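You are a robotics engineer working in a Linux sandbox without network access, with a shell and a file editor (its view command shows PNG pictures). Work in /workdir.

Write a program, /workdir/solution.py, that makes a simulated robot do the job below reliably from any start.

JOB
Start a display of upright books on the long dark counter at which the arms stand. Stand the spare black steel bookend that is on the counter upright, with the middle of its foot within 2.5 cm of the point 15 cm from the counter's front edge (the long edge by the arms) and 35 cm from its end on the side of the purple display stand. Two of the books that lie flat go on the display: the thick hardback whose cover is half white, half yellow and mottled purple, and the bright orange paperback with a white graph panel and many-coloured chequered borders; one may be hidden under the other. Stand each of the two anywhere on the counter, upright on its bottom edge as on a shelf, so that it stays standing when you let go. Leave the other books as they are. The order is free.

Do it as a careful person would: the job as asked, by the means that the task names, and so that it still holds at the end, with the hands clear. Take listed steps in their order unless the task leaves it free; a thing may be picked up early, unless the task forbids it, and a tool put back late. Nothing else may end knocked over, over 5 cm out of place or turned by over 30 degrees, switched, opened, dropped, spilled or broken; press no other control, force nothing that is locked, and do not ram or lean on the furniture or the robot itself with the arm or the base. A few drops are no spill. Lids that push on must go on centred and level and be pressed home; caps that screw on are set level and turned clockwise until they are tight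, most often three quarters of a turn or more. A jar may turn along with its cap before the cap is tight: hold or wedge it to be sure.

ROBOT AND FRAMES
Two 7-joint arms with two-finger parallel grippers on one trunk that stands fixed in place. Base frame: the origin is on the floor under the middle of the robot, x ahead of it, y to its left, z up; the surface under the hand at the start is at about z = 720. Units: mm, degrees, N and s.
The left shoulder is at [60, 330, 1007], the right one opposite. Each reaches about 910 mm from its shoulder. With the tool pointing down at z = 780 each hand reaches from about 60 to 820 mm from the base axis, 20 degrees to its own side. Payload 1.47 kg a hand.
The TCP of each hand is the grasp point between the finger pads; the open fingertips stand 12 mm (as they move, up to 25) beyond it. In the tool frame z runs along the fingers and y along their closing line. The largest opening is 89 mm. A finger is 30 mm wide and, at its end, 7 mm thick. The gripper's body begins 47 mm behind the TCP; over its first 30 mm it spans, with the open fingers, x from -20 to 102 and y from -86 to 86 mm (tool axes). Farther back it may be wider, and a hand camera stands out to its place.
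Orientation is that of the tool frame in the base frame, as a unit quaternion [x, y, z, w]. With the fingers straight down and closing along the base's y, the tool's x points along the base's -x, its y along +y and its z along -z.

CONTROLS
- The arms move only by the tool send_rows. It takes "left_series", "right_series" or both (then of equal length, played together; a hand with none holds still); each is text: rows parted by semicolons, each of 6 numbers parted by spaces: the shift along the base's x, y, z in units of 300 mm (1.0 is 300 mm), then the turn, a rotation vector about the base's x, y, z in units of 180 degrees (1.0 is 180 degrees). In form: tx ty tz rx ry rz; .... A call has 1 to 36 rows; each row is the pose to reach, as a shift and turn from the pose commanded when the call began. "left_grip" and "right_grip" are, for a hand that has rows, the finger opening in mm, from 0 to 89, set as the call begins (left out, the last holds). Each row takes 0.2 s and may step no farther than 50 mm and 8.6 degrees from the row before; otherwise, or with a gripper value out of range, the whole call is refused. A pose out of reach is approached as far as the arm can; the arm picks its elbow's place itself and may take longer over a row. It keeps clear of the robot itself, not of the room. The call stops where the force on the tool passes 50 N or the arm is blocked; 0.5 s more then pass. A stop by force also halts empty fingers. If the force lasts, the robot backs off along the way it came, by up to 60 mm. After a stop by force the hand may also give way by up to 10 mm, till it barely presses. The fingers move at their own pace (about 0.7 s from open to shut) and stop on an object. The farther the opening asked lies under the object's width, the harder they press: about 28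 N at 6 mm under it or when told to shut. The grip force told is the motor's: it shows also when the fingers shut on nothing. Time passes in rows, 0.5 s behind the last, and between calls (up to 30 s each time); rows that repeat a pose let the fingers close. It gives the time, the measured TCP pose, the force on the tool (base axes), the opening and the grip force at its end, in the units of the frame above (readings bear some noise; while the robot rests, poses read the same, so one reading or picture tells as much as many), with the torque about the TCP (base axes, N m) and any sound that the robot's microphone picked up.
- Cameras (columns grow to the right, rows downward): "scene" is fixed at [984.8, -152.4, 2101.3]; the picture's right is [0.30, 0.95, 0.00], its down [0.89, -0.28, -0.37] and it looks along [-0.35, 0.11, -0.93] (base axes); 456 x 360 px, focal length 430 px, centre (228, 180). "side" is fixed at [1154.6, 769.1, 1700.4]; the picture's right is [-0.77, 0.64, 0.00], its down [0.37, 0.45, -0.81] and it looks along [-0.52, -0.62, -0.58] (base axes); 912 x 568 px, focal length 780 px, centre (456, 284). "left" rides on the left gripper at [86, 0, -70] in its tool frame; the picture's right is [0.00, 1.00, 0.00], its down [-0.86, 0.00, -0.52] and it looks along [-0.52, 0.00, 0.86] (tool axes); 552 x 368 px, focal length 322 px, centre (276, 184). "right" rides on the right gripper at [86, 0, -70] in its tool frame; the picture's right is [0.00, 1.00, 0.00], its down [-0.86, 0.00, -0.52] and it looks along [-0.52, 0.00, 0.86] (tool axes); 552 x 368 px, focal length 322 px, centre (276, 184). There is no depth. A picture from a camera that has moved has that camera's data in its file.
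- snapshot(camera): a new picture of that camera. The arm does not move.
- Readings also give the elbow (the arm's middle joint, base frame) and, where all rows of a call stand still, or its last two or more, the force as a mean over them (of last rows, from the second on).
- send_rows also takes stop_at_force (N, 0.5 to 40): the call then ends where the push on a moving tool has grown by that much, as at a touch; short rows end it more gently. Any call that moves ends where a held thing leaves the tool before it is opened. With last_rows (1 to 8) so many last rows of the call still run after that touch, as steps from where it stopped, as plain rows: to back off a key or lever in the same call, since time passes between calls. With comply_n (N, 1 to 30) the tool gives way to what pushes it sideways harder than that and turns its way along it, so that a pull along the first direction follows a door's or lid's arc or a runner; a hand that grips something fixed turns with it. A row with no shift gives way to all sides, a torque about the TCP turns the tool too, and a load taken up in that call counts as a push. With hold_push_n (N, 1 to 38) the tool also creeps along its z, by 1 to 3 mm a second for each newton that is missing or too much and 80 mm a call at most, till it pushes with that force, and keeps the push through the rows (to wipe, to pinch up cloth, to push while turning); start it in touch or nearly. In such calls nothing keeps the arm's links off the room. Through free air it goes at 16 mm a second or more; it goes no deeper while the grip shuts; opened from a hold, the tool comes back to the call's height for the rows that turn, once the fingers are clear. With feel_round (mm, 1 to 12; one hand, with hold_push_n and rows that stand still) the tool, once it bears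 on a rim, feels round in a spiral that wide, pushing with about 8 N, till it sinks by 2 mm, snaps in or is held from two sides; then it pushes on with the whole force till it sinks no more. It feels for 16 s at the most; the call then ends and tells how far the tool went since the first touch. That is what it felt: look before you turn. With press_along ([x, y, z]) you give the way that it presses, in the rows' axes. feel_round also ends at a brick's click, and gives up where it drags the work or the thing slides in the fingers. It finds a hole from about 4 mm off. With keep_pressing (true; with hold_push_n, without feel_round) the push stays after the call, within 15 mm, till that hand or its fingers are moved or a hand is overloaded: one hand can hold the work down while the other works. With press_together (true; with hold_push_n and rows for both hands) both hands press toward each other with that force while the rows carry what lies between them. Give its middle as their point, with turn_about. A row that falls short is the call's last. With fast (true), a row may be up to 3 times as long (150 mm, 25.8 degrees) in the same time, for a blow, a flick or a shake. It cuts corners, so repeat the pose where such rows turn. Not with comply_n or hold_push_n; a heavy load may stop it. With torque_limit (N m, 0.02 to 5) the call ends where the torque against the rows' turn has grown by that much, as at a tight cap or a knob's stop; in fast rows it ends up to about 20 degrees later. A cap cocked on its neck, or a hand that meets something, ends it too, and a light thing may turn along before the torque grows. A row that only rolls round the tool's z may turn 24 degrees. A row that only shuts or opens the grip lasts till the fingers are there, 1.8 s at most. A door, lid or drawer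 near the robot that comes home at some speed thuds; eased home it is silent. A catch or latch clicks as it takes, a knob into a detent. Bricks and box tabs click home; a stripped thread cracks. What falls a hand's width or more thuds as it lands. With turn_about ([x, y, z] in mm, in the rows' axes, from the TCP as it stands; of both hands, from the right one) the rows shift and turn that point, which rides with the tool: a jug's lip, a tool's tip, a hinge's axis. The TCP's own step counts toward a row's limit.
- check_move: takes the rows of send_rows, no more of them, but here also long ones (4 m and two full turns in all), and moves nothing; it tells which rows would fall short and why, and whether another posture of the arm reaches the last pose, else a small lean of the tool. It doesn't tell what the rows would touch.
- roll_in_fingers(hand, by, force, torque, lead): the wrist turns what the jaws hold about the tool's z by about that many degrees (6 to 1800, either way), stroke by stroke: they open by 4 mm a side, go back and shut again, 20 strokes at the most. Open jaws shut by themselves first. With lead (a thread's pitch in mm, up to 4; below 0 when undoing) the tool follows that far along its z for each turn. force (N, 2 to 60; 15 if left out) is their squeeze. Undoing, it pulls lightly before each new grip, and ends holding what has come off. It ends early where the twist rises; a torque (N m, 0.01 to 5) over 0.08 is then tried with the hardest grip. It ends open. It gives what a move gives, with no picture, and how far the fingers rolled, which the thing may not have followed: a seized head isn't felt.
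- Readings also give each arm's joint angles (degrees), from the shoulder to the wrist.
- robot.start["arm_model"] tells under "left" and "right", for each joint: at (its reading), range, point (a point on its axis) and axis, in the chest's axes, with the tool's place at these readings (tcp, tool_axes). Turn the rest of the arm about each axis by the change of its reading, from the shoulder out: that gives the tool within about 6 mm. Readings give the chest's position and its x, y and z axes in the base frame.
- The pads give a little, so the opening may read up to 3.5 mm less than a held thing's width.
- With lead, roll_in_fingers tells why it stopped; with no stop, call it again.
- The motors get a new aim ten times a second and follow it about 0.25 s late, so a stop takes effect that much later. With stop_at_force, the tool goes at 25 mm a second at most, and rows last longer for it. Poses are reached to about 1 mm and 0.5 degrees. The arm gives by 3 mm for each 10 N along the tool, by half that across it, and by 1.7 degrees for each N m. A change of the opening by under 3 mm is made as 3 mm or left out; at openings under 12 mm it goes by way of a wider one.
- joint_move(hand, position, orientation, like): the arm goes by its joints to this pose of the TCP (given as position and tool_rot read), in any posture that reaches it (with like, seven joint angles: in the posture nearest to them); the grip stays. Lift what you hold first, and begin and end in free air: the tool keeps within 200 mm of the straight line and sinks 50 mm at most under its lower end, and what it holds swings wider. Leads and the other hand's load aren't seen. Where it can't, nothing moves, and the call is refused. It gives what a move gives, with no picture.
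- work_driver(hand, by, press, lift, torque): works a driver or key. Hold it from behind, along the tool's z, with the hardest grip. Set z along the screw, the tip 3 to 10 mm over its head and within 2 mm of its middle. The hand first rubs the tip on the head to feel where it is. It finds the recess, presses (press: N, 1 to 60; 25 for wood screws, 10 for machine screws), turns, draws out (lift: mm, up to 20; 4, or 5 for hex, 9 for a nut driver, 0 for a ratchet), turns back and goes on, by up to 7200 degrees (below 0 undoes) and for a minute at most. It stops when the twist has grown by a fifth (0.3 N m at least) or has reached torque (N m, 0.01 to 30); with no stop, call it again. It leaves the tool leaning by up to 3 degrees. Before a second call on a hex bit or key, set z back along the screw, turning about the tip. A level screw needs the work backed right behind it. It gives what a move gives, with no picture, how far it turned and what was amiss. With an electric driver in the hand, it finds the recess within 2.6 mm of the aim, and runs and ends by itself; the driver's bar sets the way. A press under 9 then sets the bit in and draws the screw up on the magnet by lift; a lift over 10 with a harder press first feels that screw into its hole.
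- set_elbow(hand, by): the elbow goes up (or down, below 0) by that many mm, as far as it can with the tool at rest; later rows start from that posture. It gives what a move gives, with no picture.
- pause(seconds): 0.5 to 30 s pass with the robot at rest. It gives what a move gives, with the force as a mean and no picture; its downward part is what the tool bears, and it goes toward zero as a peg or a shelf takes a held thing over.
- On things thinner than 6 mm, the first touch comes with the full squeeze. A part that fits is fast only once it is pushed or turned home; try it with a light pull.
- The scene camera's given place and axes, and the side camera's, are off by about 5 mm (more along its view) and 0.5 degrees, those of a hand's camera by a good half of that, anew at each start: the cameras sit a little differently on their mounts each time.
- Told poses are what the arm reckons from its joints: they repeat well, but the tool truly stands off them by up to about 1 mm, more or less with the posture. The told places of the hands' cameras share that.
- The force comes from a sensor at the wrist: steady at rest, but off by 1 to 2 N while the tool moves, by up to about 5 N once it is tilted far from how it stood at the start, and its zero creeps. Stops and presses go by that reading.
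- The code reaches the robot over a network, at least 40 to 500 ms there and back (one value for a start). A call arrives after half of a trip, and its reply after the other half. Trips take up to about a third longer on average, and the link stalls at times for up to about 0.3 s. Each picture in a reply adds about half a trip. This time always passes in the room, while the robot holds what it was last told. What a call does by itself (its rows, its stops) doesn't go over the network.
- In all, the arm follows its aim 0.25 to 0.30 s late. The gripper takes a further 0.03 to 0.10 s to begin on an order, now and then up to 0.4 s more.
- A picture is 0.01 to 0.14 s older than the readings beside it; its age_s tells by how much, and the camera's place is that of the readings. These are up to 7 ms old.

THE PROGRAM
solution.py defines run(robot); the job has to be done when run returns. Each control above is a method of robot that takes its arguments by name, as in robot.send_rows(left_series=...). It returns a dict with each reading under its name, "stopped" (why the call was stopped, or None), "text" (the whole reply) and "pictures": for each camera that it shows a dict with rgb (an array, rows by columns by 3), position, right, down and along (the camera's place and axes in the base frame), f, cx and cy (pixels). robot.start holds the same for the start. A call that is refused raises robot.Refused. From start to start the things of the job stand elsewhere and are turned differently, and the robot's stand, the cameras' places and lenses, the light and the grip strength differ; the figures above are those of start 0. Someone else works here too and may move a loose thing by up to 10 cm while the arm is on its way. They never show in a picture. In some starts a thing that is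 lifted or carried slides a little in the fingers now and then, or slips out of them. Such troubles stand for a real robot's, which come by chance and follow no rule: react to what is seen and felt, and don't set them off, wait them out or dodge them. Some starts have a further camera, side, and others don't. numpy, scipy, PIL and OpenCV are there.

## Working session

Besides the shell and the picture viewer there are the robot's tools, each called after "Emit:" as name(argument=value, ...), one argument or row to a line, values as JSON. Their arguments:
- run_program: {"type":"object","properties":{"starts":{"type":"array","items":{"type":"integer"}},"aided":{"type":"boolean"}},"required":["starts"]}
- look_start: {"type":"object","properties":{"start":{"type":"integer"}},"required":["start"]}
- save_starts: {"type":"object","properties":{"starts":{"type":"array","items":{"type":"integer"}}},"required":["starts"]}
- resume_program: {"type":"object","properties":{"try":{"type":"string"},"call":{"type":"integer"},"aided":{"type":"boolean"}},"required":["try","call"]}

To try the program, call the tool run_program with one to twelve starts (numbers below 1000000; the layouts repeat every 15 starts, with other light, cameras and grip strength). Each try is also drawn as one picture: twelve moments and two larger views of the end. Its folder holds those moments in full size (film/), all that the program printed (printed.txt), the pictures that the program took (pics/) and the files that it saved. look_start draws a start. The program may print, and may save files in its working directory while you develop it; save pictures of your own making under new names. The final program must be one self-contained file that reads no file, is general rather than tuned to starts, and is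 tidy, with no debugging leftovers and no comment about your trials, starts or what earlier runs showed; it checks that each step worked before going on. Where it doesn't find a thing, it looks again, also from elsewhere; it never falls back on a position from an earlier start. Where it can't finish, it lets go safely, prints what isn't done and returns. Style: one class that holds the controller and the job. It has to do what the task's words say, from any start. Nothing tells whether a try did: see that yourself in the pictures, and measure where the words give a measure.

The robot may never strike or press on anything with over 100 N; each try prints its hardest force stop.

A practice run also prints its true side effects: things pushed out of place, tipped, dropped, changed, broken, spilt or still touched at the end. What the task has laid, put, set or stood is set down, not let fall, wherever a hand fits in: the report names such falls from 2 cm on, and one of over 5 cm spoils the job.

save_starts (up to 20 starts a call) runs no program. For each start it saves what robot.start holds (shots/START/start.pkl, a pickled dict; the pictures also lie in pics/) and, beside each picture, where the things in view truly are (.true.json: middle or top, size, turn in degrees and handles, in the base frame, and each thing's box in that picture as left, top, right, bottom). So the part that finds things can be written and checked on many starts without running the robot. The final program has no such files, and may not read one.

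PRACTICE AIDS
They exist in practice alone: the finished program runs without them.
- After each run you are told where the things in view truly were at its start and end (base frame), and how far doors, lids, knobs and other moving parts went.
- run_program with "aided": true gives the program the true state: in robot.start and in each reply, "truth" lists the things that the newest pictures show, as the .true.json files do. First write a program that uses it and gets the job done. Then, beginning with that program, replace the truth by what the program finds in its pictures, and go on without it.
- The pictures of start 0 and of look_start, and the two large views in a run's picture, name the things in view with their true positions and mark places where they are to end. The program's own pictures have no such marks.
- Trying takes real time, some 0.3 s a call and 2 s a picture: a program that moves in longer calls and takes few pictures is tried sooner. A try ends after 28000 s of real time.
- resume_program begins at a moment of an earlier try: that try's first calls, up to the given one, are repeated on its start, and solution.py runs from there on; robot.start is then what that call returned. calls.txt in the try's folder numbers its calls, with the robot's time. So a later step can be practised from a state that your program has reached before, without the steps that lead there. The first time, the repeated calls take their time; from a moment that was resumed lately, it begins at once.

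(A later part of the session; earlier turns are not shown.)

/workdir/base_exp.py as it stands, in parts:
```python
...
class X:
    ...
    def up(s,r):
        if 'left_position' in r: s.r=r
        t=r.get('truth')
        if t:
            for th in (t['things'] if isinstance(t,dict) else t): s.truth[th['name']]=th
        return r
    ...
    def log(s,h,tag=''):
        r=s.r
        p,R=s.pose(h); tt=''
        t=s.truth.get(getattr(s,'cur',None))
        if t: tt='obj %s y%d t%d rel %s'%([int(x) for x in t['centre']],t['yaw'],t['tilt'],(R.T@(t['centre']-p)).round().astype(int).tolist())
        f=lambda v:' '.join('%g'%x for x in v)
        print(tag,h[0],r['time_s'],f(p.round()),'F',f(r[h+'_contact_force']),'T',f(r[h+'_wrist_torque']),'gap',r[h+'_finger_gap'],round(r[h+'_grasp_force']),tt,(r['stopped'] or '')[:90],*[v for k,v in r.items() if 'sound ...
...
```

```bash
cd /workdir && cat > main.py <<'EOF'
"""Start a book display: put the bookend on its spot and stand two books up beside it.

Lengths are in mm, angles in degrees, forces in N, all in the robot's base frame.
"""
import cv2
import numpy as np
from scipy.ndimage import gaussian_filter1d
from scipy.optimize import minimize
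from scipy.spatial.transform import Rotation

X, Y, Z = np.eye(3)

# The robot. Orientations are matrices whose columns are the tool's axes.
SIDE = {"left": 1, "right": -1}
OTHER = {"left": "right", "right": "left"}
LEFT_SHOULDER = np.array([60.0, 330.0])
EASY_REACH = 600                    # from the shoulder, with the fingers pointing down
OPEN = 89
DOWN = np.array([-X, Y, -Z]).T      # fingers down, closing along y
LEVEL = np.array([Y, Z, X]).T       # fingers ahead, one above the other
CAMERA_AT = np.array([86.0, 0.0, -70.0])
CAMERA_AXES = np.array([[0, 1, 0], [-0.857, 0, -0.516], [-0.516, 0, 0.857]]).T
WRIST_DOWN = [55, -5, -25, 95, 0, 90, -140]     # postures of the right arm
WRIST_LEVEL = [26, -6, 0, 150, -148, 59, 75]
TOUCH_LEAN, TOUCH_DROP = 40, 28.0   # so leant, the shut fingers end this far below the TCP

# The counter. The purple display stand is at its left end.
COUNTER_Z = 720.0
CLEAR_Z = COUNTER_Z + 300           # a hand passes over all that stands on the counter
FROM_FRONT, FROM_END = 150, 350     # the bookend's spot
BOOK_PLACES = (150, 280)            # along the counter from that spot

# Places to look from: the camera, the point that it looks at, the hand's heading.
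# The first two lists are for the left hand; mirrored, they serve the right one.
CORNER_LOOKS = [((280, 480, 1180), (280, 480), 70), ((330, 400, 1250), (330, 480), 40),
                ((250, 600, 1200), (300, 560), 90)]
FRONT_LOOKS = [((340, 200, 1250), (340, 200), 10), ((520, 300, 1170), (380, 180), 150),
               ((230, 230, 1200), (400, 330), 30)]
BACK_LOOKS = [((420, -160, 1220), (720, -160), -10), ((450, -330, 1200), (750, -100), -10),
              ((420, -50, 1220), (720, 150), -10), ((400, -380, 1220), (680, -400), -20)]

# The bookend: an upright plate with an arch, on a foot that is wide on one side
# of the plate and a narrow tongue on the other. Outlines are rows of a point
# (across the plate, and up it or toward the tongue) and the outward normal there.
PLATE_HEIGHT = 195
PLATE_TO_MIDDLE = 8                 # the foot's middle lies this far toward the tongue
ARC = [(np.cos(a), np.sin(a)) for a in np.radians(range(30, 151, 30))]
PLATE_OUTLINE = np.array(
    [(62 * s, h, s, 0) for s in (-1, 1) for h in range(12, 180, 18)]
    + [(u, PLATE_HEIGHT, 0, 1) for u in range(-45, 46, 15)]
    + [(26 * s, h, -s, 0) for s in (-1, 1) for h in range(12, 90, 18)]
    + [(26 * c, 87 + 26 * s, -c, -s) for c, s in ARC]
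    + [(u, 1, 0, -1) for u in (-52, -36, 36, 52)], float)
FOOT_OUTLINE = np.array(
    [(26 * s, n, s, 0) for s in (-1, 1) for n in range(6, 60, 6)]
    + [(26 * c, 53 + 26 * s, c, s) for c, s in ARC]
    + [(62 * s, -n, s, 0) for s in (-1, 1) for n in range(6, 54, 6)]
    + [(u, -61, 0, -1) for u in range(-48, 49, 6)], float)

# The books: width, height, thickness, and the back cover as coloured rectangles
# (left, right, top, bottom from its middle). A book's pose is the middle of that
# cover and a frame: x toward the spine, y out of the cover, z toward the bottom edge.
WHITE, CHEQUERED = (165, 172, 170), (140, 132, 92)
SIZE = {"hardback": (148, 212, 38), "paperback": (160, 216, 29)}
COVER = {
    "hardback": [(-74, 4, -106, 106, WHITE), (4, 74, -106, -27, (180, 143, 45)),
                 (4, 74, -27, 39, (105, 100, 103)), (4, 74, 39, 106, (95, 85, 80)),
                 (-59, -28, 59, 76, (105, 110, 115)), (-20, -11, 63, 77, (80, 82, 86))],
    "paperback": [(-80, 80, -108, 108, (50, 38, 35)), (-76, 72, -108, 108, (170, 122, 15)),
                  (-80, 80, -108, -102, CHEQUERED), (-80, 80, 101, 108, CHEQUERED),
                  (-38, 57, -93, -82, (75, 70, 62)), (-59, 54, -13, 57, WHITE),
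                  (18, 64, 69, 93, (145, 150, 153))],
}
GRIP_DEPTH = 32                     # of the TCP inside a book's top edge
CARRY_GAP = 12                      # between a carried thing and the counter


class BookDisplay:
    """Controller, sight and job. A step that cannot be done raises RuntimeError."""

    def __init__(self, robot):
        self.robot = robot
        self.readings = dict(robot.start)
        self.fixed_cameras = [c for c in ("scene", "side") if c in robot.start["pictures"]]
        self.counter = None         # its axes: x away from the front edge, y to the left
        self.goal = None
        self.done = set()

    # ---------------------------------------------------------------- the job

    def run(self):
        try:
            self.do_job()
        except (RuntimeError, self.robot.Refused) as trouble:
            print("Stopped:", trouble)
            for hand in SIDE:
                self.let_go(hand)
        undone = [thing for thing in ("bookend", *SIZE) if thing not in self.done]
        print("Not done: " + ", ".join(undone) if undone else "The display stands.")

    def do_job(self):
        for hand in SIDE:
            self.rise(hand, CLEAR_Z + 100)
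        self.find_counter()
        # The bookend goes first, as it may stand where the arm must be for the books.
        bookend = self.place_bookend(self.find_bookend())
        self.park("left")
        stood = {}
        for distance in BOOK_PLACES:
            spot = self.goal - distance * self.counter[:, 1]
            book = self.stand_book([b for b in SIZE if b not in stood], spot)
            stood[book] = spot
            self.check_book(book, spot)
        for book, spot in list(stood.items())[:-1]:
            self.check_book(book, spot)
        self.park("right")
        self.done.discard("bookend")
        self.place_bookend(self.inspect_bookend(*bookend[:2]) or self.find_bookend())
        self.park("left")

    def find_counter(self):
        """Measure the counter's front left corner, and from it the bookend's spot."""
        for look in CORNER_LOOKS:
            view = self.look_at("left", *look)
            front, point, outward = self.find_edge(
                view, self.at_height([0, 350], COUNTER_Z), -X, np.arange(-480, -120, 1.5),
                np.arange(-150, 150, 3), np.arange(-10, 10.1, 0.25))
            end, corner, leftward = self.find_edge(
                view, point, np.cross(outward, Z), np.arange(-100, 550, 1.5),
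                np.arange(-240, -10, 3), [0])
            if min(front, end) > 0.08:
                self.counter = np.array([-outward, leftward, Z]).T
                self.goal = corner + self.counter @ [FROM_FRONT, -FROM_END, 0]
                return
        raise RuntimeError("the counter's corner was not found")

    # ---------------------------------------------------------------- the bookend

    def find_bookend(self):
        places = self.goal + self.grid(np.arange(-120, 230, 8),
                                       np.arange(-850, 320, 8)) @ self.counter.T
        for camera, target, heading in FRONT_LOOKS:
            views = [self.look_at(hand, np.multiply(camera, [1, side, 1]),
                                  np.multiply(target, [1, side]), heading * side)
                     for hand, side in SIDE.items()]
            views += [self.snapshot(name) for name in self.fixed_cameras]
            guesses = [self.fit_plate([view], places) for view in views]
            for score, place, angle in sorted(guesses, key=lambda guess: -guess[0]):
                bookend = self.inspect_bookend(place, angle) if score > 0.4 else None
                if bookend:
                    return bookend
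        raise RuntimeError("the bookend was not found standing")

    def inspect_bookend(self, place, angle):
        """Look at the plate from both sides. Gives its place, its angle and the
        middle of its foot, or None if it does not stand near the given place."""
        around = np.arange(-128, 129, 8)
        for _ in range(3):
            hand, grip = self.plate_grip(place, angle)
            self.park(OTHER[hand])
            views = []
            for aside in (90, -90):
                self.travel(hand, self.at_height(place + aside * grip[:, 1], CLEAR_Z), grip)
                views.append(self.snapshot(hand))
            places = place + self.grid(around, around)
            score, seen, seen_angle = self.fit_plate(views, places)
            if score < 0.65:
                score, seen, seen_angle = self.fit_plate(views[1:], places)
                if score < 0.5:
                    return None
            elif np.linalg.norm(seen - place) < 40 and np.cos(np.radians(2 * (seen_angle - angle))) > 0.8:
                return seen, seen_angle, self.foot_middle(views, seen, seen_angle)
            place, angle = seen, seen_angle
        return None

    def place_bookend(self, bookend):
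        """Move the bookend until it is seen standing on its spot."""
        for _ in range(8):
            place, angle, middle = bookend
            if np.linalg.norm(middle - self.goal) < 9:
                self.done.add("bookend")
                return bookend
            hand, grip = self.plate_grip(place, angle)
            self.park(OTHER[hand])
            if self.grip_plate(hand, place, grip):
                # The right hand only brings it to where the left one reaches it.
                target = self.goal if hand == "left" else self.goal * [1, 0, 1] - 30 * X
                square = self.counter @ self.turned(Z, 180) @ DOWN
                place = target - square @ grip.T @ (middle - place)
                angle = np.degrees(np.arctan2(square[1, 0], square[0, 0]))
                self.carry_bookend(hand, place, square)
            self.fingers(hand, 50)
            self.rise(hand)
            bookend = self.inspect_bookend(place, angle) or self.find_bookend()
        raise RuntimeError("the bookend could not be brought onto its spot")

    def plate_grip(self, place, angle):
        """The hand for a plate that stands so, and its orientation astride the plate."""
        hand = "left" if np.linalg.norm(place[:2] - LEFT_SHOULDER) < EASY_REACH else "right"
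        heading = SIDE[hand] * ((SIDE[hand] * angle - 60) % 180 + 60)
        return hand, self.turned(Z, heading) @ DOWN

    def grip_plate(self, hand, place, grip):
        top = place + PLATE_HEIGHT * Z
        self.travel(hand, self.at_height(place, CLEAR_Z), grip)
        self.move(hand, top + 35 * Z, grip, step=25)
        if self.feel(hand, top - 30 * Z, 5):
            return False
        return 0.7 < self.fingers(hand, 0) < 7

    def carry_bookend(self, hand, place, orientation):
        position = self.pose(hand)[0] + CARRY_GAP * Z
        self.move(hand, position, step=5)
        above = self.at_height(place, position[2])
        self.move(hand, above, step=20)
        self.travel(hand, above, orientation, rise=False, swing=5)
        self.set_down(hand, 5)

    # ---------------------------------------------------------------- the books

    def stand_book(self, books, spot):
        """Stand the topmost of these books on the spot, and tell which it was."""
        for _ in range(4):
            book, centre, frame = self.find_book(books)
            pose = self.measure_book(book, centre, frame)
            level_reading = self.grip_book(book, *pose) if pose else None
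            if level_reading is None:
                continue
            if self.carry_book(book, spot, level_reading):
                self.set_down("right", 10)
                for slack in (5, 40):
                    self.fingers("right", SIZE[book][2] + slack)
                self.rise("right", step=12)
                return book
            self.let_go("right")
        raise RuntimeError("a book could not be picked up and carried")

    def find_book(self, books):
        """The highest of these books whose cover lies open to view, and its pose."""
        middle = self.goal + self.counter @ [250, -270, 100]
        for camera, target, heading in BACK_LOOKS:
            self.fly(*self.aim(camera, target, heading), WRIST_DOWN)
            for name in ("right", *self.fixed_cameras):
                view = self.snapshot(name)
                found = []
                for book in books:
                    score, centre, frame = self.match_cover(
                        view, book, middle, LEVEL, 550, range(0, 360, 10))
                    pose = self.inspect_book(book, centre, frame) if score > 0.65 else None
                    if pose:
                        found.append((book, *pose[:2]))
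                if found:
                    return max(found, key=lambda item: item[1][2])
        raise RuntimeError("not found lying flat: " + " or ".join(books))

    def inspect_book(self, book, centre, frame):
        """Look at a flat book from near by. Gives its pose and the camera's place, or None."""
        self.travel("right", *self.aim(centre + [-180, 0, 290], centre, -15))
        view = self.snapshot("right")
        _, centre, frame = self.match_cover(view, book, centre, frame, 130, range(-40, 41, 10))
        score, centre, frame = self.fit_cover(view, book, centre, frame, (0, 1, 2, 4))
        return (centre, frame, view["position"]) if score > 0.78 else None

    def measure_book(self, book, centre, frame):
        """Touch the cover for its height, then look again. Gives the pose, or None."""
        lean = self.turned(Z, -15) @ self.turned(Y, -TOUCH_LEAN) @ DOWN
        self.travel("right", centre + (TOUCH_DROP + 110) * Z, lean, rise=False, grip=0)
        self.move("right", centre + (TOUCH_DROP + 40) * Z, step=25)
        touched = self.feel("right", centre + (TOUCH_DROP - 30) * Z, 4, step=3)
        position = self.pose("right")[0]
        self.move("right", position + 110 * Z, step=30)
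        seen = self.inspect_book(book, centre, frame)
        if not touched or not seen or np.linalg.norm(seen[0] - centre) > 25:
            return None
        centre, frame, camera = seen
        sight = centre - camera
        return camera + sight * (position[2] - TOUCH_DROP - camera[2]) / sight[2], frame

    def grip_book(self, book, centre, frame):
        """Take a flat book by its top edge and lift it a little. Gives what the force
        sensor read with the hand level and empty, or None if the grip failed."""
        _, height, thickness = SIZE[book]
        inward = frame[:, 2]
        if inward[0] < 0.7:
            raise RuntimeError(f"the {book}'s top edge is turned away from the arm")
        edge = centre - inward * height / 2 - Z * thickness / 2
        ahead = edge - 70 * inward
        self.fly(self.at_height(ahead, CLEAR_Z + 60), frame, WRIST_LEVEL)
        before = self.watch_book(book, centre, frame)
        self.move("right", ahead + 50 * Z, frame, grip=thickness + 20)
        # The lower finger keeps close under the book, clear of those that lie lower.
        if not self.feel("right", ahead + 5 * Z, 5):
            level_reading = self.force("right")[2]
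            self.feel("right", edge + GRIP_DEPTH * inward + 5 * Z, 4, step=3)
            after = self.watch_book(book, centre, frame)
            moved = before is not None and after is not None and np.linalg.norm(after - before) > 15
            if not moved and self.take_edge(book, edge, inward):
                self.move("right", self.pose("right")[0] + 15 * Z, step=4)
                if self.holds(book) and self.force("right")[2] < level_reading - 3:
                    return level_reading
                self.feel("right", self.pose("right")[0] - 15 * Z, 10)
                self.fingers("right", thickness + 12)
        self.move("right", self.pose("right")[0] - 100 * inward, step=12)
        self.rise("right", CLEAR_Z + 60)
        return None

    def take_edge(self, book, edge, inward):
        """Shut the fingers on the edge. Where the book below keeps them from going
        deep enough, draw the book out by what is missing and take it anew."""
        for _ in range(3):
            position = self.at_height(self.pose("right")[0], edge[2])
            missing = GRIP_DEPTH - (position - edge) @ inward
            if missing > GRIP_DEPTH + 5:
                return False
            self.move("right", position, step=2, grip=0)
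            self.fingers("right", 0)
            if not self.holds(book):
                break
            if missing < 4:
                return True
            edge = edge - (missing + 6) * inward
            self.move("right", position - (missing + 6) * inward + Z, step=5)
            self.fingers("right", SIZE[book][2] + 10)
            self.feel("right", edge + GRIP_DEPTH * inward, 4, step=3)
        self.fingers("right", SIZE[book][2] + 12)
        return False

    def watch_book(self, book, centre, frame):
        """Where the scene camera sees a flat book, or None if it is hidden from it."""
        view = self.snapshot("scene")
        _, centre, frame = self.match_cover(view, book, centre, frame, 130, range(-30, 31, 10))
        score, centre, _ = self.fit_cover(view, book, centre, frame, (0, 2, 4))
        return centre if score > 0.75 else None

    def carry_book(self, book, spot, level_reading):
        """Draw the held book off its pile, swing it upright and bring it over the spot,
        its bottom edge just above the counter. Tells whether it is still held."""
        _, height, thickness = SIZE[book]
        start = self.pose("right")[0]
        inward = self.counter[:, 0]
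        row = start + inward * ((spot - start) @ inward)
        path = []
        for pitch in (0, 10, 20, 30, 42, 54, 66, 78, 90):
            sine, cosine = np.sin(np.radians(pitch)), np.cos(np.radians(pitch))
            low = COUNTER_Z + CARRY_GAP + (height - GRIP_DEPTH) * sine + thickness / 2 * cosine
            # The slight turn to the right takes the wrist past its straight posture.
            yaw = np.interp(pitch, (0, 45), (-10, -20))
            path.append((self.at_height(row + inward * 60 * (1 - pitch / 90), max(start[2], low)),
                         self.counter @ self.turned(Z, yaw) @ self.turned(Y, pitch) @ LEVEL))
        upright, orientation = path[-1]
        for share in np.linspace(0.25, 1, 4):
            path.append((upright + share * (self.at_height(spot, upright[2]) - upright),
                         self.turned(Z, -70 * share) @ orientation))
        relief = 0
        for position, orientation in path:
            stopped = self.move("right", position + relief * Z, orientation, step=18, swing=3.5)
            if not self.holds(book):
                return False
            if stopped or np.linalg.norm(self.pose("right")[0] - position - relief * Z) > 25:
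                raise RuntimeError(f"the {book} could not be carried on")
            # A book that has slid in the fingers must not be pressed into the counter.
            push = self.force("right")[2] - level_reading * (1 + orientation[2, 2])
            if push > 1.5:
                relief += min(2 + push / 2, 8)
        return True

    def holds(self, book):
        return abs(self.readings["right_finger_gap"] - SIZE[book][2]) < 5

    def check_book(self, book, spot):
        """See that the back cover stands upright over the spot, the right way up."""
        self.done.discard(book)
        _, height, thickness = SIZE[book]
        frame = self.counter @ self.turned(Z, 180) @ DOWN
        centre = spot + Z * height / 2 + frame[:, 1] * thickness / 2
        for offset in ((0, -150, 300), (90, -190, 300), (-50, -110, 320)):
            view = self.look_at("right", centre + self.counter @ offset, centre, -180)
            seen = self.match_cover(view, book, centre, frame, 70, [0])[1]
            score = self.fit_cover(view, book, self.at_height(seen, centre[2]), frame, (0, 1, 5))[0]
            if score > 0.7:
                self.done.add(book)
                return
        raise RuntimeError(f"the {book} is not seen standing")

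    # ---------------------------------------------------------------- moving

    def call(self, control, **arguments):
        reply = getattr(self.robot, control)(**arguments)
        self.readings.update(reply)
        return reply

    def pose(self, hand):
        return (np.array(self.readings[hand + "_position"], float),
                Rotation.from_quat(self.readings[hand + "_tool_rot"]).as_matrix())

    def force(self, hand):
        return np.array(self.readings[hand + "_contact_force"], float)

    def move(self, hand, position, orientation=None, step=40, swing=7, grip=None, **options):
        """Go straight to a pose, by so many mm and degrees a row. Tells why it stopped, if it did."""
        start, held = self.pose(hand)
        change = np.eye(3) if orientation is None else orientation @ held.T
        shift, turn = position - start, Rotation.from_matrix(change).as_rotvec(degrees=True)
        count = max(np.linalg.norm(shift) / step, np.linalg.norm(turn) / swing, 1)
        calls = int(np.ceil(count / 36))
        rows = int(np.ceil(count / calls))
        row = np.r_[shift / 300, turn / 180] / (calls * rows)
        options[hand + "_series"] = ";".join(
            " ".join(f"{value:.5f}" for value in row * (i + 1)) for i in range(rows))
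        if grip is not None:
            options[hand + "_grip"] = grip
        for _ in range(calls):
            stopped = self.call("send_rows", **options)["stopped"]
            if stopped:
                return stopped
        return None

    def feel(self, hand, position, force, step=5):
        """Move slowly until something is touched. Tells whether something was."""
        return bool(self.move(hand, position, step=step, stop_at_force=force))

    def fingers(self, hand, opening):
        self.call("send_rows", **{hand + "_series": ";".join(["0 0 0 0 0 0"] * 4),
                                  hand + "_grip": opening})
        return self.readings[hand + "_finger_gap"]

    def rise(self, hand, height=CLEAR_Z, step=25):
        position = self.pose(hand)[0]
        if position[2] < height - 5:
            self.move(hand, self.at_height(position, height), step=step)

    def travel(self, hand, position, orientation, rise=True, **options):
        """Move a hand that points down through free air, its wrist turning the way it has room to."""
        if rise:
            self.rise(hand)
            options["grip"] = OPEN
        start, held = self.pose(hand)
        side = SIDE[hand]
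        before, after = [side * ((side * np.degrees(np.arctan2(-r[0, 1], r[1, 1])) + 60) % 360 - 60)
                         for r in (held, orientation)]
        if abs(after - before) > 120:
            self.move(hand, (start + position) / 2, self.turned(Z, (after - before) / 2) @ held, **options)
        self.move(hand, position, orientation, **options)

    def fly(self, position, orientation, posture):
        """Take the empty right hand to a pose by its joints, into the given posture."""
        self.rise("right", CLEAR_Z + 60)
        self.fingers("right", OPEN)
        self.call("joint_move", hand="right", position=position.tolist(), like=posture,
                  orientation=Rotation.from_matrix(orientation).as_quat().tolist())
        if np.linalg.norm(self.pose("right")[0] - position) > 20:
            raise RuntimeError("the right arm did not get into its posture")

    def park(self, hand):
        position = np.array([330, 480 * SIDE[hand], CLEAR_Z + 130])
        if np.linalg.norm(self.pose(hand)[0] - position) > 10:
            self.travel(hand, position, self.turned(Z, 80 * SIDE[hand]) @ DOWN)

    def set_down(self, hand, force):
        """Lower what the hand holds until the counter bears it."""
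        if not self.feel(hand, self.pose(hand)[0] - (CARRY_GAP + 30) * Z, force, step=3):
            raise RuntimeError("the counter was not felt under the load")
        self.move(hand, self.pose(hand)[0] - Z)

    def let_go(self, hand):
        """Lower whatever the hand holds, open it and draw it clear."""
        try:
            position, orientation = self.pose(hand)
            if position[2] < CLEAR_Z - 20:
                if self.readings[hand + "_grasp_force"] > 5 and self.readings[hand + "_finger_gap"] > 0.7:
                    self.feel(hand, self.at_height(position, COUNTER_Z + 70), 6)
                self.fingers(hand, min(self.readings[hand + "_finger_gap"] + 25, OPEN))
                self.feel(hand, self.pose(hand)[0] - 70 * orientation[:, 2], 10)
                self.rise(hand, CLEAR_Z + 60)
        except self.robot.Refused as refusal:
            print(f"The {hand} hand could not be drawn clear:", refusal)

    # ---------------------------------------------------------------- seeing

    def aim(self, camera, target, heading):
        """The tool's pose that puts its camera there, looking at the target
        (a point on the counter, if no height is given)."""
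        along = np.append(target, COUNTER_Z)[:3] - camera
        along /= np.linalg.norm(along)
        down = np.cross(along, self.turned(Z, heading) @ Y)
        down /= np.linalg.norm(down)
        axes = np.array([np.cross(down, along), down, along]).T
        orientation = Rotation.from_matrix(axes @ CAMERA_AXES.T).as_matrix()
        return camera - orientation @ CAMERA_AT, orientation

    def look_at(self, hand, camera, target, heading):
        self.travel(hand, *self.aim(camera, target, heading))
        return self.snapshot(hand)

    def snapshot(self, camera):
        """A new picture with its camera's data. A hand's own fingers are blanked out."""
        picture = self.call("snapshot", camera=camera)["pictures"][camera]
        view = {key: np.asarray(picture[key], "f4") for key in ("position", "f", "cx", "cy")}
        view["axes"] = np.array([picture[key] for key in ("right", "down", "along")], "f4").T
        rgb = cv2.GaussianBlur(np.asarray(picture["rgb"], "f4"), (0, 0), 0.8)
        if camera in SIDE:
            v, u = np.indices(rgb.shape[:2])
            rgb[(v - view["cy"] > 0.12 * view["f"]) & (abs(u - view["cx"]) > 0.32 * view["f"])] = np.nan
        view["grey"] = np.log(rgb.mean(2) + 8)
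        view["tones"] = self.tones(rgb)
        return view

    @staticmethod
    def tones(rgb):
        """Brightness, yellowness and redness, as logarithms so that exposure only shifts them."""
        red, green, blue = np.moveaxis(np.log(rgb + 15), -1, 0)
        return np.stack([2.5 * green, (red + green) / 2 - blue, red - green], -1)

    @staticmethod
    def sample(view, layer, points):
        """A layer's values where the camera sees a table of points; NaN where it does not."""
        seen = (points.astype("f4") - view["position"]) @ view["axes"]
        scale = view["f"] / np.maximum(seen[..., 2], 1)
        return cv2.remap(view[layer], seen[..., 0] * scale + (view["cx"] - 0.5),
                         seen[..., 1] * scale + (view["cy"] - 0.5), cv2.INTER_LINEAR,
                         borderValue=(np.nan,) * 3)

    def find_edge(self, view, origin, outward, offsets, along, angles):
        """The straight edge between the plain dark counter and the brighter floor that
        faces about outward. Gives its score, a point on it and its outward normal."""
        inside = (offsets < offsets[:, None] - 18) & (offsets > offsets[:, None] - 120)
        edges = []
        for angle in angles:
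            normal = self.turned(Z, angle) @ outward
            points = origin + offsets[:, None, None] * normal + np.outer(along, np.cross(Z, normal))
            steps = np.nan_to_num(self.sample(view, "grey", points + 4 * normal)
                                  - self.sample(view, "grey", points - 4 * normal))
            contrast = gaussian_filter1d(np.clip(steps, 0, 0.4).mean(1), 2)
            clutter = np.minimum(abs(steps), 0.4).mean(1)
            scores = contrast - (inside * clutter).max(1)
            edges.append((scores.max(), origin + offsets[scores.argmax()] * normal, normal))
        return max(edges, key=lambda edge: edge[0])

    def outline_steps(self, view, outline, places, axes, margin):
        """How much brighter the picture is outside an outline than inside, for each place."""
        outer, inner = [self.sample(view, "grey", places[:, None].astype("f4")
                                    + ((outline[:, :2] + m * outline[:, 2:]) @ axes).astype("f4"))
                        for m in (margin, -margin)]
        return np.nan_to_num(outer - inner)

    def fit_plate(self, views, places):
        """The dark upright plate that fits the views best: its score, place and angle."""
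        angles = np.arange(0, 180, 10)
        for margin, finer in ((9, 2), (5, 0.7), (2.5, 0)):
            scores = np.array([
                np.mean([np.clip(self.outline_steps(view, PLATE_OUTLINE, places,
                                                    np.array([across, Z]), margin) / 0.3, -1, 1)
                         for view in views], (0, 2))
                for across in self.turned(Z, angles) @ X])
            best_angle, best_place = np.unravel_index(scores.argmax(), scores.shape)
            place, angle = places[best_place], angles[best_angle]
            around = np.arange(-5, 6) * finer
            places, angles = place + self.grid(around, around), angle + around
        return scores.max(), place, angle

    def foot_middle(self, views, place, angle):
        """The middle of the bookend's foot, by which side of the plate its tongue shows on."""
        around = np.arange(-3, 4)
        places = place + self.grid(around, around) + 2 * Z
        axes = self.turned(Z, angle).T[:2]
        ahead, behind = [
            np.mean([np.minimum(abs(self.outline_steps(view, FOOT_OUTLINE, places, side * axes, 2))
                                / 0.12, 1).mean(1).max() for view in views]) for side in (1, -1)]
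        return place + axes[1] * PLATE_TO_MIDDLE * np.clip((ahead - behind) / 0.1, -1, 1)

    def cover_model(self, book, cell):
        """The cover's tones in cells of that size, and the cells' places in the book's frame."""
        width, height, _ = SIZE[book]
        cover = np.zeros((height, width, 3), "f4")
        for left, right, top, bottom, colour in COVER[book]:
            cover[top + height // 2:bottom + height // 2, left + width // 2:right + width // 2] = colour
        cover = cv2.resize(cv2.GaussianBlur(cover, (0, 0), cell / 2),
                           (width // cell, height // cell), interpolation=cv2.INTER_AREA)
        across, along = np.meshgrid(*[np.arange(cell / 2, size, cell) - size / 2
                                      for size in (width, height)])
        return self.tones(cover), np.stack([across, 0 * across, along], -1)

    def match_cover(self, view, book, origin, frame, reach, angles):
        """Search the plane of a pose for the cover. Gives the best score and its pose."""
        model = self.cover_model(book, 4)[0]
        span = np.arange(-reach - 110, reach + 111, 4.0)
        across, along = np.meshgrid(span, span)
        plane = np.stack([across, 0 * across, along], -1)
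        grain = 0.05 * (np.indices(plane.shape).sum(0) % 2).astype("f4")  # blank parts match nothing
        matches = []
        for turned in frame @ self.turned(Y, np.array(angles)):
            flat = self.sample(view, "tones", origin + plane @ turned.T)
            flat = np.where(np.isnan(flat), np.nanmean(view["tones"][::8, ::8], (0, 1)), flat) + grain
            _, score, _, (u, v) = cv2.minMaxLoc(cv2.matchTemplate(flat, model, cv2.TM_CCOEFF_NORMED))
            middle = plane[v:v + model.shape[0], u:u + model.shape[1]].mean((0, 1))
            matches.append((score, origin + turned @ middle, turned))
        return max(matches, key=lambda match: match[0])

    def fit_cover(self, view, book, centre, frame, free):
        """Refine a cover's pose. Free lists what may change: 0 to 2 shifts along the
        book's axes, 3 to 5 turns about them. Gives the correlation and the pose."""
        model, points = [table[2:-2, 2:-2] for table in self.cover_model(book, 2)]

        def pose(values):
            change = np.zeros(6)
            change[list(free)] = values
            return centre + frame @ change[:3], frame @ Rotation.from_rotvec(change[3:] / 100).as_matrix()

        def misfit(values):
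            middle, axes = pose(values)
            seen = self.sample(view, "tones", middle + points @ axes.T)
            shown = np.isfinite(seen).all(-1)
            if shown.mean() < 0.3:
                return 0.0
            a, b = [table[shown] - table[shown].mean(0) for table in (seen, model)]
            return -(a * b).sum() / np.sqrt((a * a).sum() * (b * b).sum() + 1e-6) * min(shown.mean() / 0.7, 1)

        simplex = 8 * np.eye(len(free) + 1, len(free), -1)
        best = minimize(misfit, simplex[0], method="Nelder-Mead",
                        options={"initial_simplex": simplex, "xatol": 0.2, "fatol": 1e-4})
        return -best.fun, *pose(best.x)

    # ---------------------------------------------------------------- geometry

    @staticmethod
    def turned(axis, degrees):
        return Rotation.from_rotvec(np.multiply.outer(degrees, axis), degrees=True).as_matrix()

    @staticmethod
    def at_height(point, z):
        return np.array([point[0], point[1], z], float)

    @staticmethod
    def grid(xs, ys):
        return np.stack(np.meshgrid(xs, ys, [0.0]), -1).reshape(-1, 3)


def run(robot):
    BookDisplay(robot).run()
EOF
cat > dev.py <<'EOF'


import pickle, traceback, sys
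np.set_printoptions(precision=1, suppress=True, linewidth=250)
LOG = open('log.txt', 'w')
def _log(*a): print(*a, file=LOG, flush=True)
class Dev(BookDisplay):
    truth = {}; n = 0
    def call(s, control, **a):
        r = super().call(control, **a)
        for th in r.get('truth') or []: s.truth[th['name']] = th
        who = [f.name for f in traceback.extract_stack()[:-1] if hasattr(BookDisplay, f.name) and f.name not in ('run', 'do_job')]
        s.n += 1
        if control == 'snapshot':
            pickle.dump((r['pictures'][a['camera']], s.truth, {k: v for k, v in s.readings.items() if k != 'pictures'}), open('snap_%03d_%s_%s.pkl' % (s.n, a['camera'], who[-2].replace('_', '') if who[-2] != 'look_at' else who[-3].replace('_', '')), 'wb'))
            _log(s.n, 'snap', a['camera']); return r
        h = a.get('hand') or ('left' if 'left_series' in a else 'right')
        p, R = s.pose(h); tt = ''
        near = [t for k, t in s.truth.items() if k in ('spare bookend', 'writing handbook hardback', 'highland journeys paperback')]
        if near:
            t = min(near, key=lambda t: np.linalg.norm(t['centre'] - p - 70 * R[:, 2]))
            tt = '%s %s y%d t%d rel %s' % (t['name'][:2], [int(x) for x in t['centre']], t['yaw'], t['tilt'], (R.T @ (t['centre'] - p)).round().astype(int).tolist())
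        f = lambda v: ' '.join('%g' % x for x in v)
        _log(s.n, '/'.join(who[-3:]), h[0], r['time_s'], f(p.round()), 'F', f(r[h + '_contact_force']), 'T', f(r[h + '_wrist_torque']), 'gap', r[h + '_finger_gap'], round(r[h + '_grasp_force']), 'J', f(np.round(r[h + '_joint angles'])), tt, ('STOP ' + r['stopped'][-70:]) if r['stopped'] else '', *[v for k, v in r.items() if 'sound' in k or 'hear' in k])
        return r
def _wrap(name):
    def w(s, *a, **k):
        r = getattr(BookDisplay, name)(s, *a, **k)
        def sh(x):
            if isinstance(x, np.ndarray): return x[:, 2].round(2).tolist() if x.ndim == 2 else x.round(1).tolist()
            return round(float(x), 2) if isinstance(x, (float, np.floating)) else x
        _log('   >', name, *[x for x in a if isinstance(x, str)], [sh(x) for x in r] if isinstance(r, tuple) else sh(r), s.goal if name == 'find_counter' else '')
        return r
    setattr(Dev, name, w)
for _n in 'find_edge find_counter fit_plate inspect_bookend grip_plate match_cover fit_cover measure_book grip_book take_edge watch_book carry_book check_book'.split(): _wrap(_n)
def run(robot):
    Dev(robot).run()
EOF
cat > t_off.py <<'EOF'
import pickle,glob,time
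from main import *
np.set_printoptions(precision=2,suppress=True,linewidth=200)
class R:
    start={'pictures':{}}
    def snapshot(s,camera): return {'pictures':{camera:s.p}}
r=R(); B=BookDisplay(r)
def LF(f):
    r.p,t,rd=pickle.load(open(f,'rb')); return B.snapshot(f.split('_')[-2]),t,rd
def L(d,pat,k=0): return LF(sorted(glob.glob(d+'/snap_*'+pat+'.pkl'))[k])
if __name__=='__main__':
  for d in sorted(glob.glob('runs/005_*')):
    v,t,_=L(d,'left_corner'); tc=np.array(t['table top']['top'])
    B.look_at=lambda *a:v; sc=[]; fe=BookDisplay.find_edge
    def f(*a):
        x=fe(B,*a); sc.append(x[0]); return x
    B.find_edge=f; B.find_counter()
    a,t,_=L(d,'_bea'); b=L(d,'_beb')[0]; c=np.r_[t['spare bookend']['centre'][:2],720.]; q=np.arange(-128,129,8)
    s,p,an=B.fit_plate([a,b],c+B.grid(q,q)); t0=time.time()
    st=L(d,'right_stack')[0]; m=B.match_cover(st,'hardback',B.goal+[250,-270,100],LEVEL,550,range(0,360,10))
    print(d[14:],np.array(sc),B.goal-tc-[-207,270,0],'ang %.2f'%np.degrees(B.counter[1,0]),'%.2f'%s,B.foot_middle([a,b],p,an)-c,'%.2f'%m[0],m[1],'%.1f'%(time.time()-t0))
EOF
python t_off.py
```

```text
Traceback (most recent call last):
  File "/workdir/t_off.py", line 17, in <module>
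    B.find_edge=f; B.find_counter()
                   ~~~~~~~~~~~~~~^^
  File "/workdir/main.py", line 135, in find_counter
    raise RuntimeError("the counter's corner was not found")
RuntimeError: the counter's corner was not found
```

```bash
cd /workdir && cat > t2.py <<'EOF'
from t_off import *
for d in sorted(glob.glob('runs/005_*')):
    v,t,_=L(d,'left_corner'); tc=np.array(t['table top']['top'])
    a=B.find_edge(v, B.at_height([0, 350], COUNTER_Z), -X, np.arange(-480, -120, 1.5),np.arange(-150, 150, 3), np.arange(-10, 10.1, 0.25))
    b=B.find_edge(v, a[1], np.cross(a[2], Z), np.arange(-100, 550, 1.5),np.arange(-240, -10, 3), [0])
    print(tc,a,b[:2])
EOF
python t2.py
```

```text
[597. -50. 720.] (np.float32(0.044637956), array([265.9 , 396.89, 720.  ]), array([-0.98, -0.17,  0.  ])) (np.float32(0.07647144), array([238.72, 551.01, 720.  ]))
[ 597. -100.  720.] (np.float32(0.042370614), array([260.68, 380.85, 720.  ]), array([-0.99, -0.12,  0.  ])) (np.float32(0.10763492), array([245.28, 510.95, 720.  ]))
[597.   0. 720.] (np.float32(0.039424922), array([253.48, 377.76, 720.  ]), array([-0.99, -0.11,  0.  ])) (np.float32(0.12256573), array([227.47, 615.34, 720.  ]))
[647.   0. 720.] (np.float32(0.20147479), array([289.5 , 348.74, 720.  ]), array([-1.,  0.,  0.])) (np.float32(0.24131805), array([290.72, 628.23, 720.  ]))
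[ 597. -100.  720.] (np.float32(0.05103377), array([259.19, 380.68, 720.  ]), array([-0.99, -0.12,  0.  ])) (np.float32(0.10143739), array([243.44, 513.75, 720.  ]))
[ 597. -100.  720.] (np.float32(0.06190463), array([475.62, 285.27, 720.  ]), array([-0.99,  0.13,  0.  ])) (np.float32(0.079748705), array([470.02, 244.15, 720.  ]))
[ 597. -100.  720.] (np.float32(0.04231379), array([260.94, 378.58, 720.  ]), array([-0.99, -0.11,  0.  ])) (np.float32(0.103248276), array([246.19, 513.27, 720.  ]))
[547. -50. 720.] (np.float32(0.059732497), array([445.29, 363.6 , 720.  ]), array([-1.  , -0.03,  0.  ])) (np.float32(0.14882351), array([447.84, 280.14, 720.  ]))
[647.   0. 720.] (np.float32(0.29215354), array([292.5 , 351.28, 720.  ]), array([-1., -0.,  0.])) (np.float32(0.24085346), array([291.31, 623.27, 720.  ]))
[597.   0. 720.] (np.float32(0.04048517), array([258.91, 382.94, 720.  ]), array([-0.99, -0.13,  0.  ])) (np.float32(0.10090108), array([230.83, 603.66, 720.  ]))
[547. -50. 720.] (np.float32(0.049734354), array([452.84, 361.86, 720.  ]), array([-1.  , -0.03,  0.  ])) (np.float32(0.11241078), array([454.99, 279.89, 720.  ]))
[ 547. -100.  720.] (np.float32(0.0844157), array([440.98, 353.85, 720.  ]), array([-1.  , -0.01,  0.  ])) (np.float32(0.029454453), array([441.7 , 271.85, 720.  ]))
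```

```bash
cd /workdir && python - <<'EOF'
s=open('main.py').read()
a=s.index('    def find_counter'); b=s.index('    def inspect_bookend')
s=s[:a]+'''    def find_counter(self):
        """Measure the counter's front left corner, and from it the bookend's spot."""
        for front_look, corner_look in zip(FRONT_LOOKS, CORNER_LOOKS):
            front, point, outward = self.find_edge(
                self.survey(*front_look), COUNTER_Z * Z, -X, np.arange(-480, -120, 1.5),
                np.arange(-500, 500, 6), np.arange(-10, 10.1, 0.25))
            end, corner, leftward = self.find_edge(
                [self.look_at("left", *corner_look)], point, np.cross(outward, Z),
                np.arange(250, 900, 1.5), np.arange(-240, -10, 3), [0])
            if min(front, end) > 0.06:
                self.counter = np.array([-outward, leftward, Z]).T
                self.goal = corner + self.counter @ [FROM_FRONT, -FROM_END, 0]
                return
        raise RuntimeError("the counter's corner was not found")

    def survey(self, camera, target, heading):
        """A picture from each hand, the right one's mirroring the left one's."""
        return [self.look_at(hand, np.multiply(camera, [1, side, 1]),
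                             np.multiply(target, [1, side]), heading * side)
                for hand, side in SIDE.items()]

    # ---------------------------------------------------------------- the bookend

    def find_bookend(self):
        places = self.goal + self.grid(np.arange(-120, 230, 8),
                                       np.arange(-850, 320, 8)) @ self.counter.T
        for look in FRONT_LOOKS:
            for hand in SIDE:
                self.park(hand)
            views = [self.snapshot(name) for name in self.fixed_cameras] + self.survey(*look)
            guesses = [self.fit_plate([view], places) for view in views]
            for score, place, angle in sorted(guesses, key=lambda guess: -guess[0]):
                bookend = self.inspect_bookend(place, angle) if score > 0.4 else None
                if bookend:
                    return bookend
        raise RuntimeError("the bookend was not found standing")

'''+s[b:]
a=s.index('    def find_edge'); b=s.index('    def outline_steps')
s=s[:a]+'''    def find_edge(self, views, origin, outward, offsets, along, angles):
        """The straight edge between the plain dark counter and the brighter floor that
        faces about outward. Gives its score, a point on it and its outward normal."""
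        inside = (offsets < offsets[:, None] - 18) & (offsets > offsets[:, None] - 120)
        edges = []
        for angle in angles:
            normal = self.turned(Z, angle) @ outward
            points = origin + offsets[:, None, None] * normal + np.outer(along, np.cross(Z, normal))
            steps = np.nan_to_num(np.hstack([self.sample(view, "grey", points + 4 * normal)
                                             - self.sample(view, "grey", points - 4 * normal)
                                             for view in views]))
            contrast = gaussian_filter1d(np.clip(steps, 0, 0.4).mean(1), 2)
            clutter = abs(np.clip(steps, -0.4, 0.4).mean(1))
            scores = contrast - (inside * clutter).max(1)
            edges.append((scores.max(), origin + offsets[scores.argmax()] * normal, normal))
        return max(edges, key=lambda edge: edge[0])

'''+s[b:]
s=s.replace("# The first two lists are for the left hand; mirrored, they serve the right one.\n","")
open('main.py','w').write(s)
s=open('t_off.py').read()
s=s.replace("B.look_at=lambda *a:v;","B.look_at=lambda *a:v; B.survey=lambda *a:[L(d,'left_survey')[0],L(d,'right_survey')[0]];")
open('t_off.py','w').write(s)
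EOF
python t_off.py
```

```text
0 [0.13 0.29] [0.99 5.3  0.  ] ang -0.25 1.00 [1.2 1.4 0. ] 0.91 [ 748.99 -180.7   820.  ] 0.9
1 [0.11 0.27] [1.5 3.  0. ] ang -0.00 0.99 [5.04 0.42 0.  ] 0.90 [ 749.5 -229.   820. ] 0.8
10 [0.11 0.32] [4.5 8.  0. ] ang -0.00 0.88 [0.71 0.48 0.  ] 0.92 [ 756.5 -128.   820. ] 0.8
12 [0.12 0.24] [7. 8. 0.] ang -0.00 0.96 [ 0.79 -4.62  0.  ] 0.93 [ 817. -128.  820.] 0.8
14 [0.14 0.26] [3. 6. 0.] ang -0.00 0.82 [ 1.93 -0.78  0.  ] 0.90 [ 747. -230.  820.] 0.8
2 [0.15 0.26] [3. 6. 0.] ang -0.00 0.84 [-1.94  1.78  0.  ] 0.90 [ 751. -234.  820.] 0.8
3 [0.1  0.27] [2.26 4.29 0.  ] ang -0.25 0.99 [-0.12  0.75  0.  ] 0.90 [ 746.26 -231.71  820.  ] 0.8
4 [0.16 0.32] [-0.02  4.02  0.  ] ang -0.25 0.97 [ 0.16 -2.32  0.  ] 0.93 [ 689.98 -181.98  820.  ] 0.8
6 [0.12 0.25] [2.5 3.5 0. ] ang -0.00 0.91 [1.44 0.44 0.  ] 0.92 [ 808.5 -120.5  820. ] 0.7
7 [0.13 0.32] [-1.2  5.2  0. ] ang 0.25 0.93 [2.51 2.18 0.  ] 0.93 [ 746.8 -122.8  820. ] 0.7
8 [0.15 0.32] [4.49 7.   0.  ] ang -0.25 1.00 [-2.34  3.8   0.  ] 0.92 [ 694.49 -175.    820.  ] 0.7
9 [0.16 0.3 ] [1.25 1.51 0.  ] ang -0.25 0.81 [-0.41 -3.05  0.  ] 0.93 [ 695.25 -230.49  820.  ] 0.8
```

```bash
cd /workdir && sed -i 's/self.goal) < 9:/self.goal) < 10:/' main.py && cat main.py dev.py > solution.py
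```

```text
(no output)
```

Emit:
run_program(
  starts=[0,9],
  aided=true,
)

```text
start 0: the program ran to its end; ended at 252 s after 143 calls; force stops 0; side effects: none; picture: runs/009_start0/film.png
truly, at the start (base frame, mm): spare bookend middle [450.0, 169.0, 817.0], turned -90.0 degrees; table top top [597.0, -50.0, 720.0], turned -90.0 degrees; writing handbook hardback middle [729.0, -175.0, 821.0], turned 90.0 degrees; highland journeys paperback middle [770.0, -170.0, 790.0], turned 90.0 degrees; slip pad middle [548.0, 350.0, 724.0], turned 2.0 degrees; back half of the writing handbook hardback middle [729.0, -175.0, 840.0], turned to -0.0 degrees (shut 0.0, open 178.0)
truly, at the end (base frame, mm): spare bookend middle [387.0, 225.0, 817.0], turned -90.0 degrees; table top top [597.0, -50.0, 720.0], turned -90.0 degrees; writing handbook hardback middle [393.0, 85.0, 826.0], turned 0.0 degrees; highland journeys paperback middle [390.0, -45.0, 828.0], turned 0.0 degrees; barcode scanner trigger middle [541.0, -625.0, 845.0], turned to -0.0 degrees (shut 0.0, open 12.0); barcode scanner middle [575.0, -625.0, 816.0], turned -90.0 degrees
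truly, parts that move: back half of the writing handbook hardback turns from 0 (shut) to 178 (open) degrees: -0 at the start, -0 to -0 on the way, -0 at the end; barcode scanner trigger turns from 0 (shut) to 12 (open) degrees: -0 at the start, -0 to -0 on the way, -0 at the end; ink pad lid turns from 0 (shut) to 178 (open) degrees: 178 at the start, 178 to 178 on the way, 178 at the end; back half of the world letters paperback turns from 0 (shut) to 178 (open) degrees: -0 at the start, -0 to -0 on the way, -0 at the end; front half of the home almanac paperback turns from 0 (shut) to 178 (open) degrees: -0 at the start, -0 to -0 on the way, -0 at the end; front half of the old prose paperback turns from 0 (shut) to 178 (open) degrees: -0 at the start, -0 to -0 on the way, -0 at the end; back half of the highland journeys paperback turns from 0 (shut) to 178 (open) degrees: -0 at the start, -0 to -0 on the way, -0 at the end; back half of the business basics paperback turns from 0 (shut) to 178 (open) degrees: -0 at the start, -0 to -0 on the way, -0 at the end
The display stands.

start 9: the program ran to its end; ended at 326 s after 157 calls; force stops 0; side effects: none; picture: runs/009_start9/film.png
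truly, at the start (base frame, mm): spare bookend middle [290.0, -18.0, 817.0], turned -50.0 degrees; table top top [547.0, -100.0, 720.0], turned -90.0 degrees; writing handbook hardback middle [679.0, -225.0, 821.0], turned 90.0 degrees; highland journeys paperback middle [720.0, -220.0, 790.0], turned 90.0 degrees; slip pad middle [498.0, 300.0, 724.0], turned 2.0 degrees; back half of the writing handbook hardback middle [679.0, -225.0, 840.0], turned to -0.0 degrees (shut 0.0, open 178.0); back half of the world letters paperback middle [768.0, 21.0, 761.0], turned to -0.0 degrees (shut 0.0, open 178.0); back half of the highland journeys paperback middle [720.0, -220.0, 805.0], turned to -0.0 degrees (shut 0.0, open 178.0); world letters paperback middle [768.0, 21.0, 754.0], turned -48.0 degrees; ink pad middle [484.0, 440.0, 727.0], turned -90.0 degrees; front half of the home almanac paperback middle [782.0, 58.0, 730.0], turned to -0.0 degrees (shut 0.0, open 178.0); front half of the old prose paperback middle [792.0, 42.0, 746.0], turned to -0.0 degrees (shut 0.0, open 178.0); home almanac paperback middle [782.0, 58.0, 723.0], turned -54.0 degrees; old prose paperback middle [792.0, 42.0, 738.0], turned -43.0 degrees; ink pad lid middle [558.0, 440.0, 723.0], turned to 178.0 degrees (shut 0.0, open 178.0)
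truly, at the end (base frame, mm): spare bookend middle [341.0, 172.0, 817.0], turned -90.0 degrees; table top top [547.0, -100.0, 720.0], turned -90.0 degrees; writing handbook hardback middle [343.0, 31.0, 826.0], turned 0.0 degrees; highland journeys paperback middle [336.0, -101.0, 828.0], turned 0.0 degrees; barcode scanner trigger middle [491.0, -675.0, 845.0], turned to -0.0 degrees (shut 0.0, open 12.0); barcode scanner middle [525.0, -675.0, 816.0], turned -90.0 degrees; sponge middle [480.0, -570.0, 736.0]
truly, parts that move: back half of the writing handbook hardback turns from 0 (shut) to 178 (open) degrees: -0 at the start, -0 to -0 on the way, -0 at the end; back half of the world letters paperback turns from 0 (shut) to 178 (open) degrees: -0 at the start, -0 to -0 on the way, -0 at the end; back half of the highland journeys paperback turns from 0 (shut) to 178 (open) degrees: -0 at the start, -0 to -0 on the way, -0 at the end; front half of the home almanac paperback turns from 0 (shut) to 178 (open) degrees: -0 at the start, -0 to -0 on the way, -0 at the end; front half of the old prose paperback turns from 0 (shut) to 178 (open) degrees: -0 at the start, -0 to -0 on the way, -0 at the end; ink pad lid turns from 0 (shut) to 178 (open) degrees: 178 at the start, 178 to 178 on the way, 178 at the end; barcode scanner trigger turns from 0 (shut) to 12 (open) degrees: -0 at the start, -0 to -0 on the way, -0 at the end; back half of the business basics paperback turns from 0 (shut) to 178 (open) degrees: -0 at the start, -0 to -0 on the way, -0 at the end
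The display stands.
```

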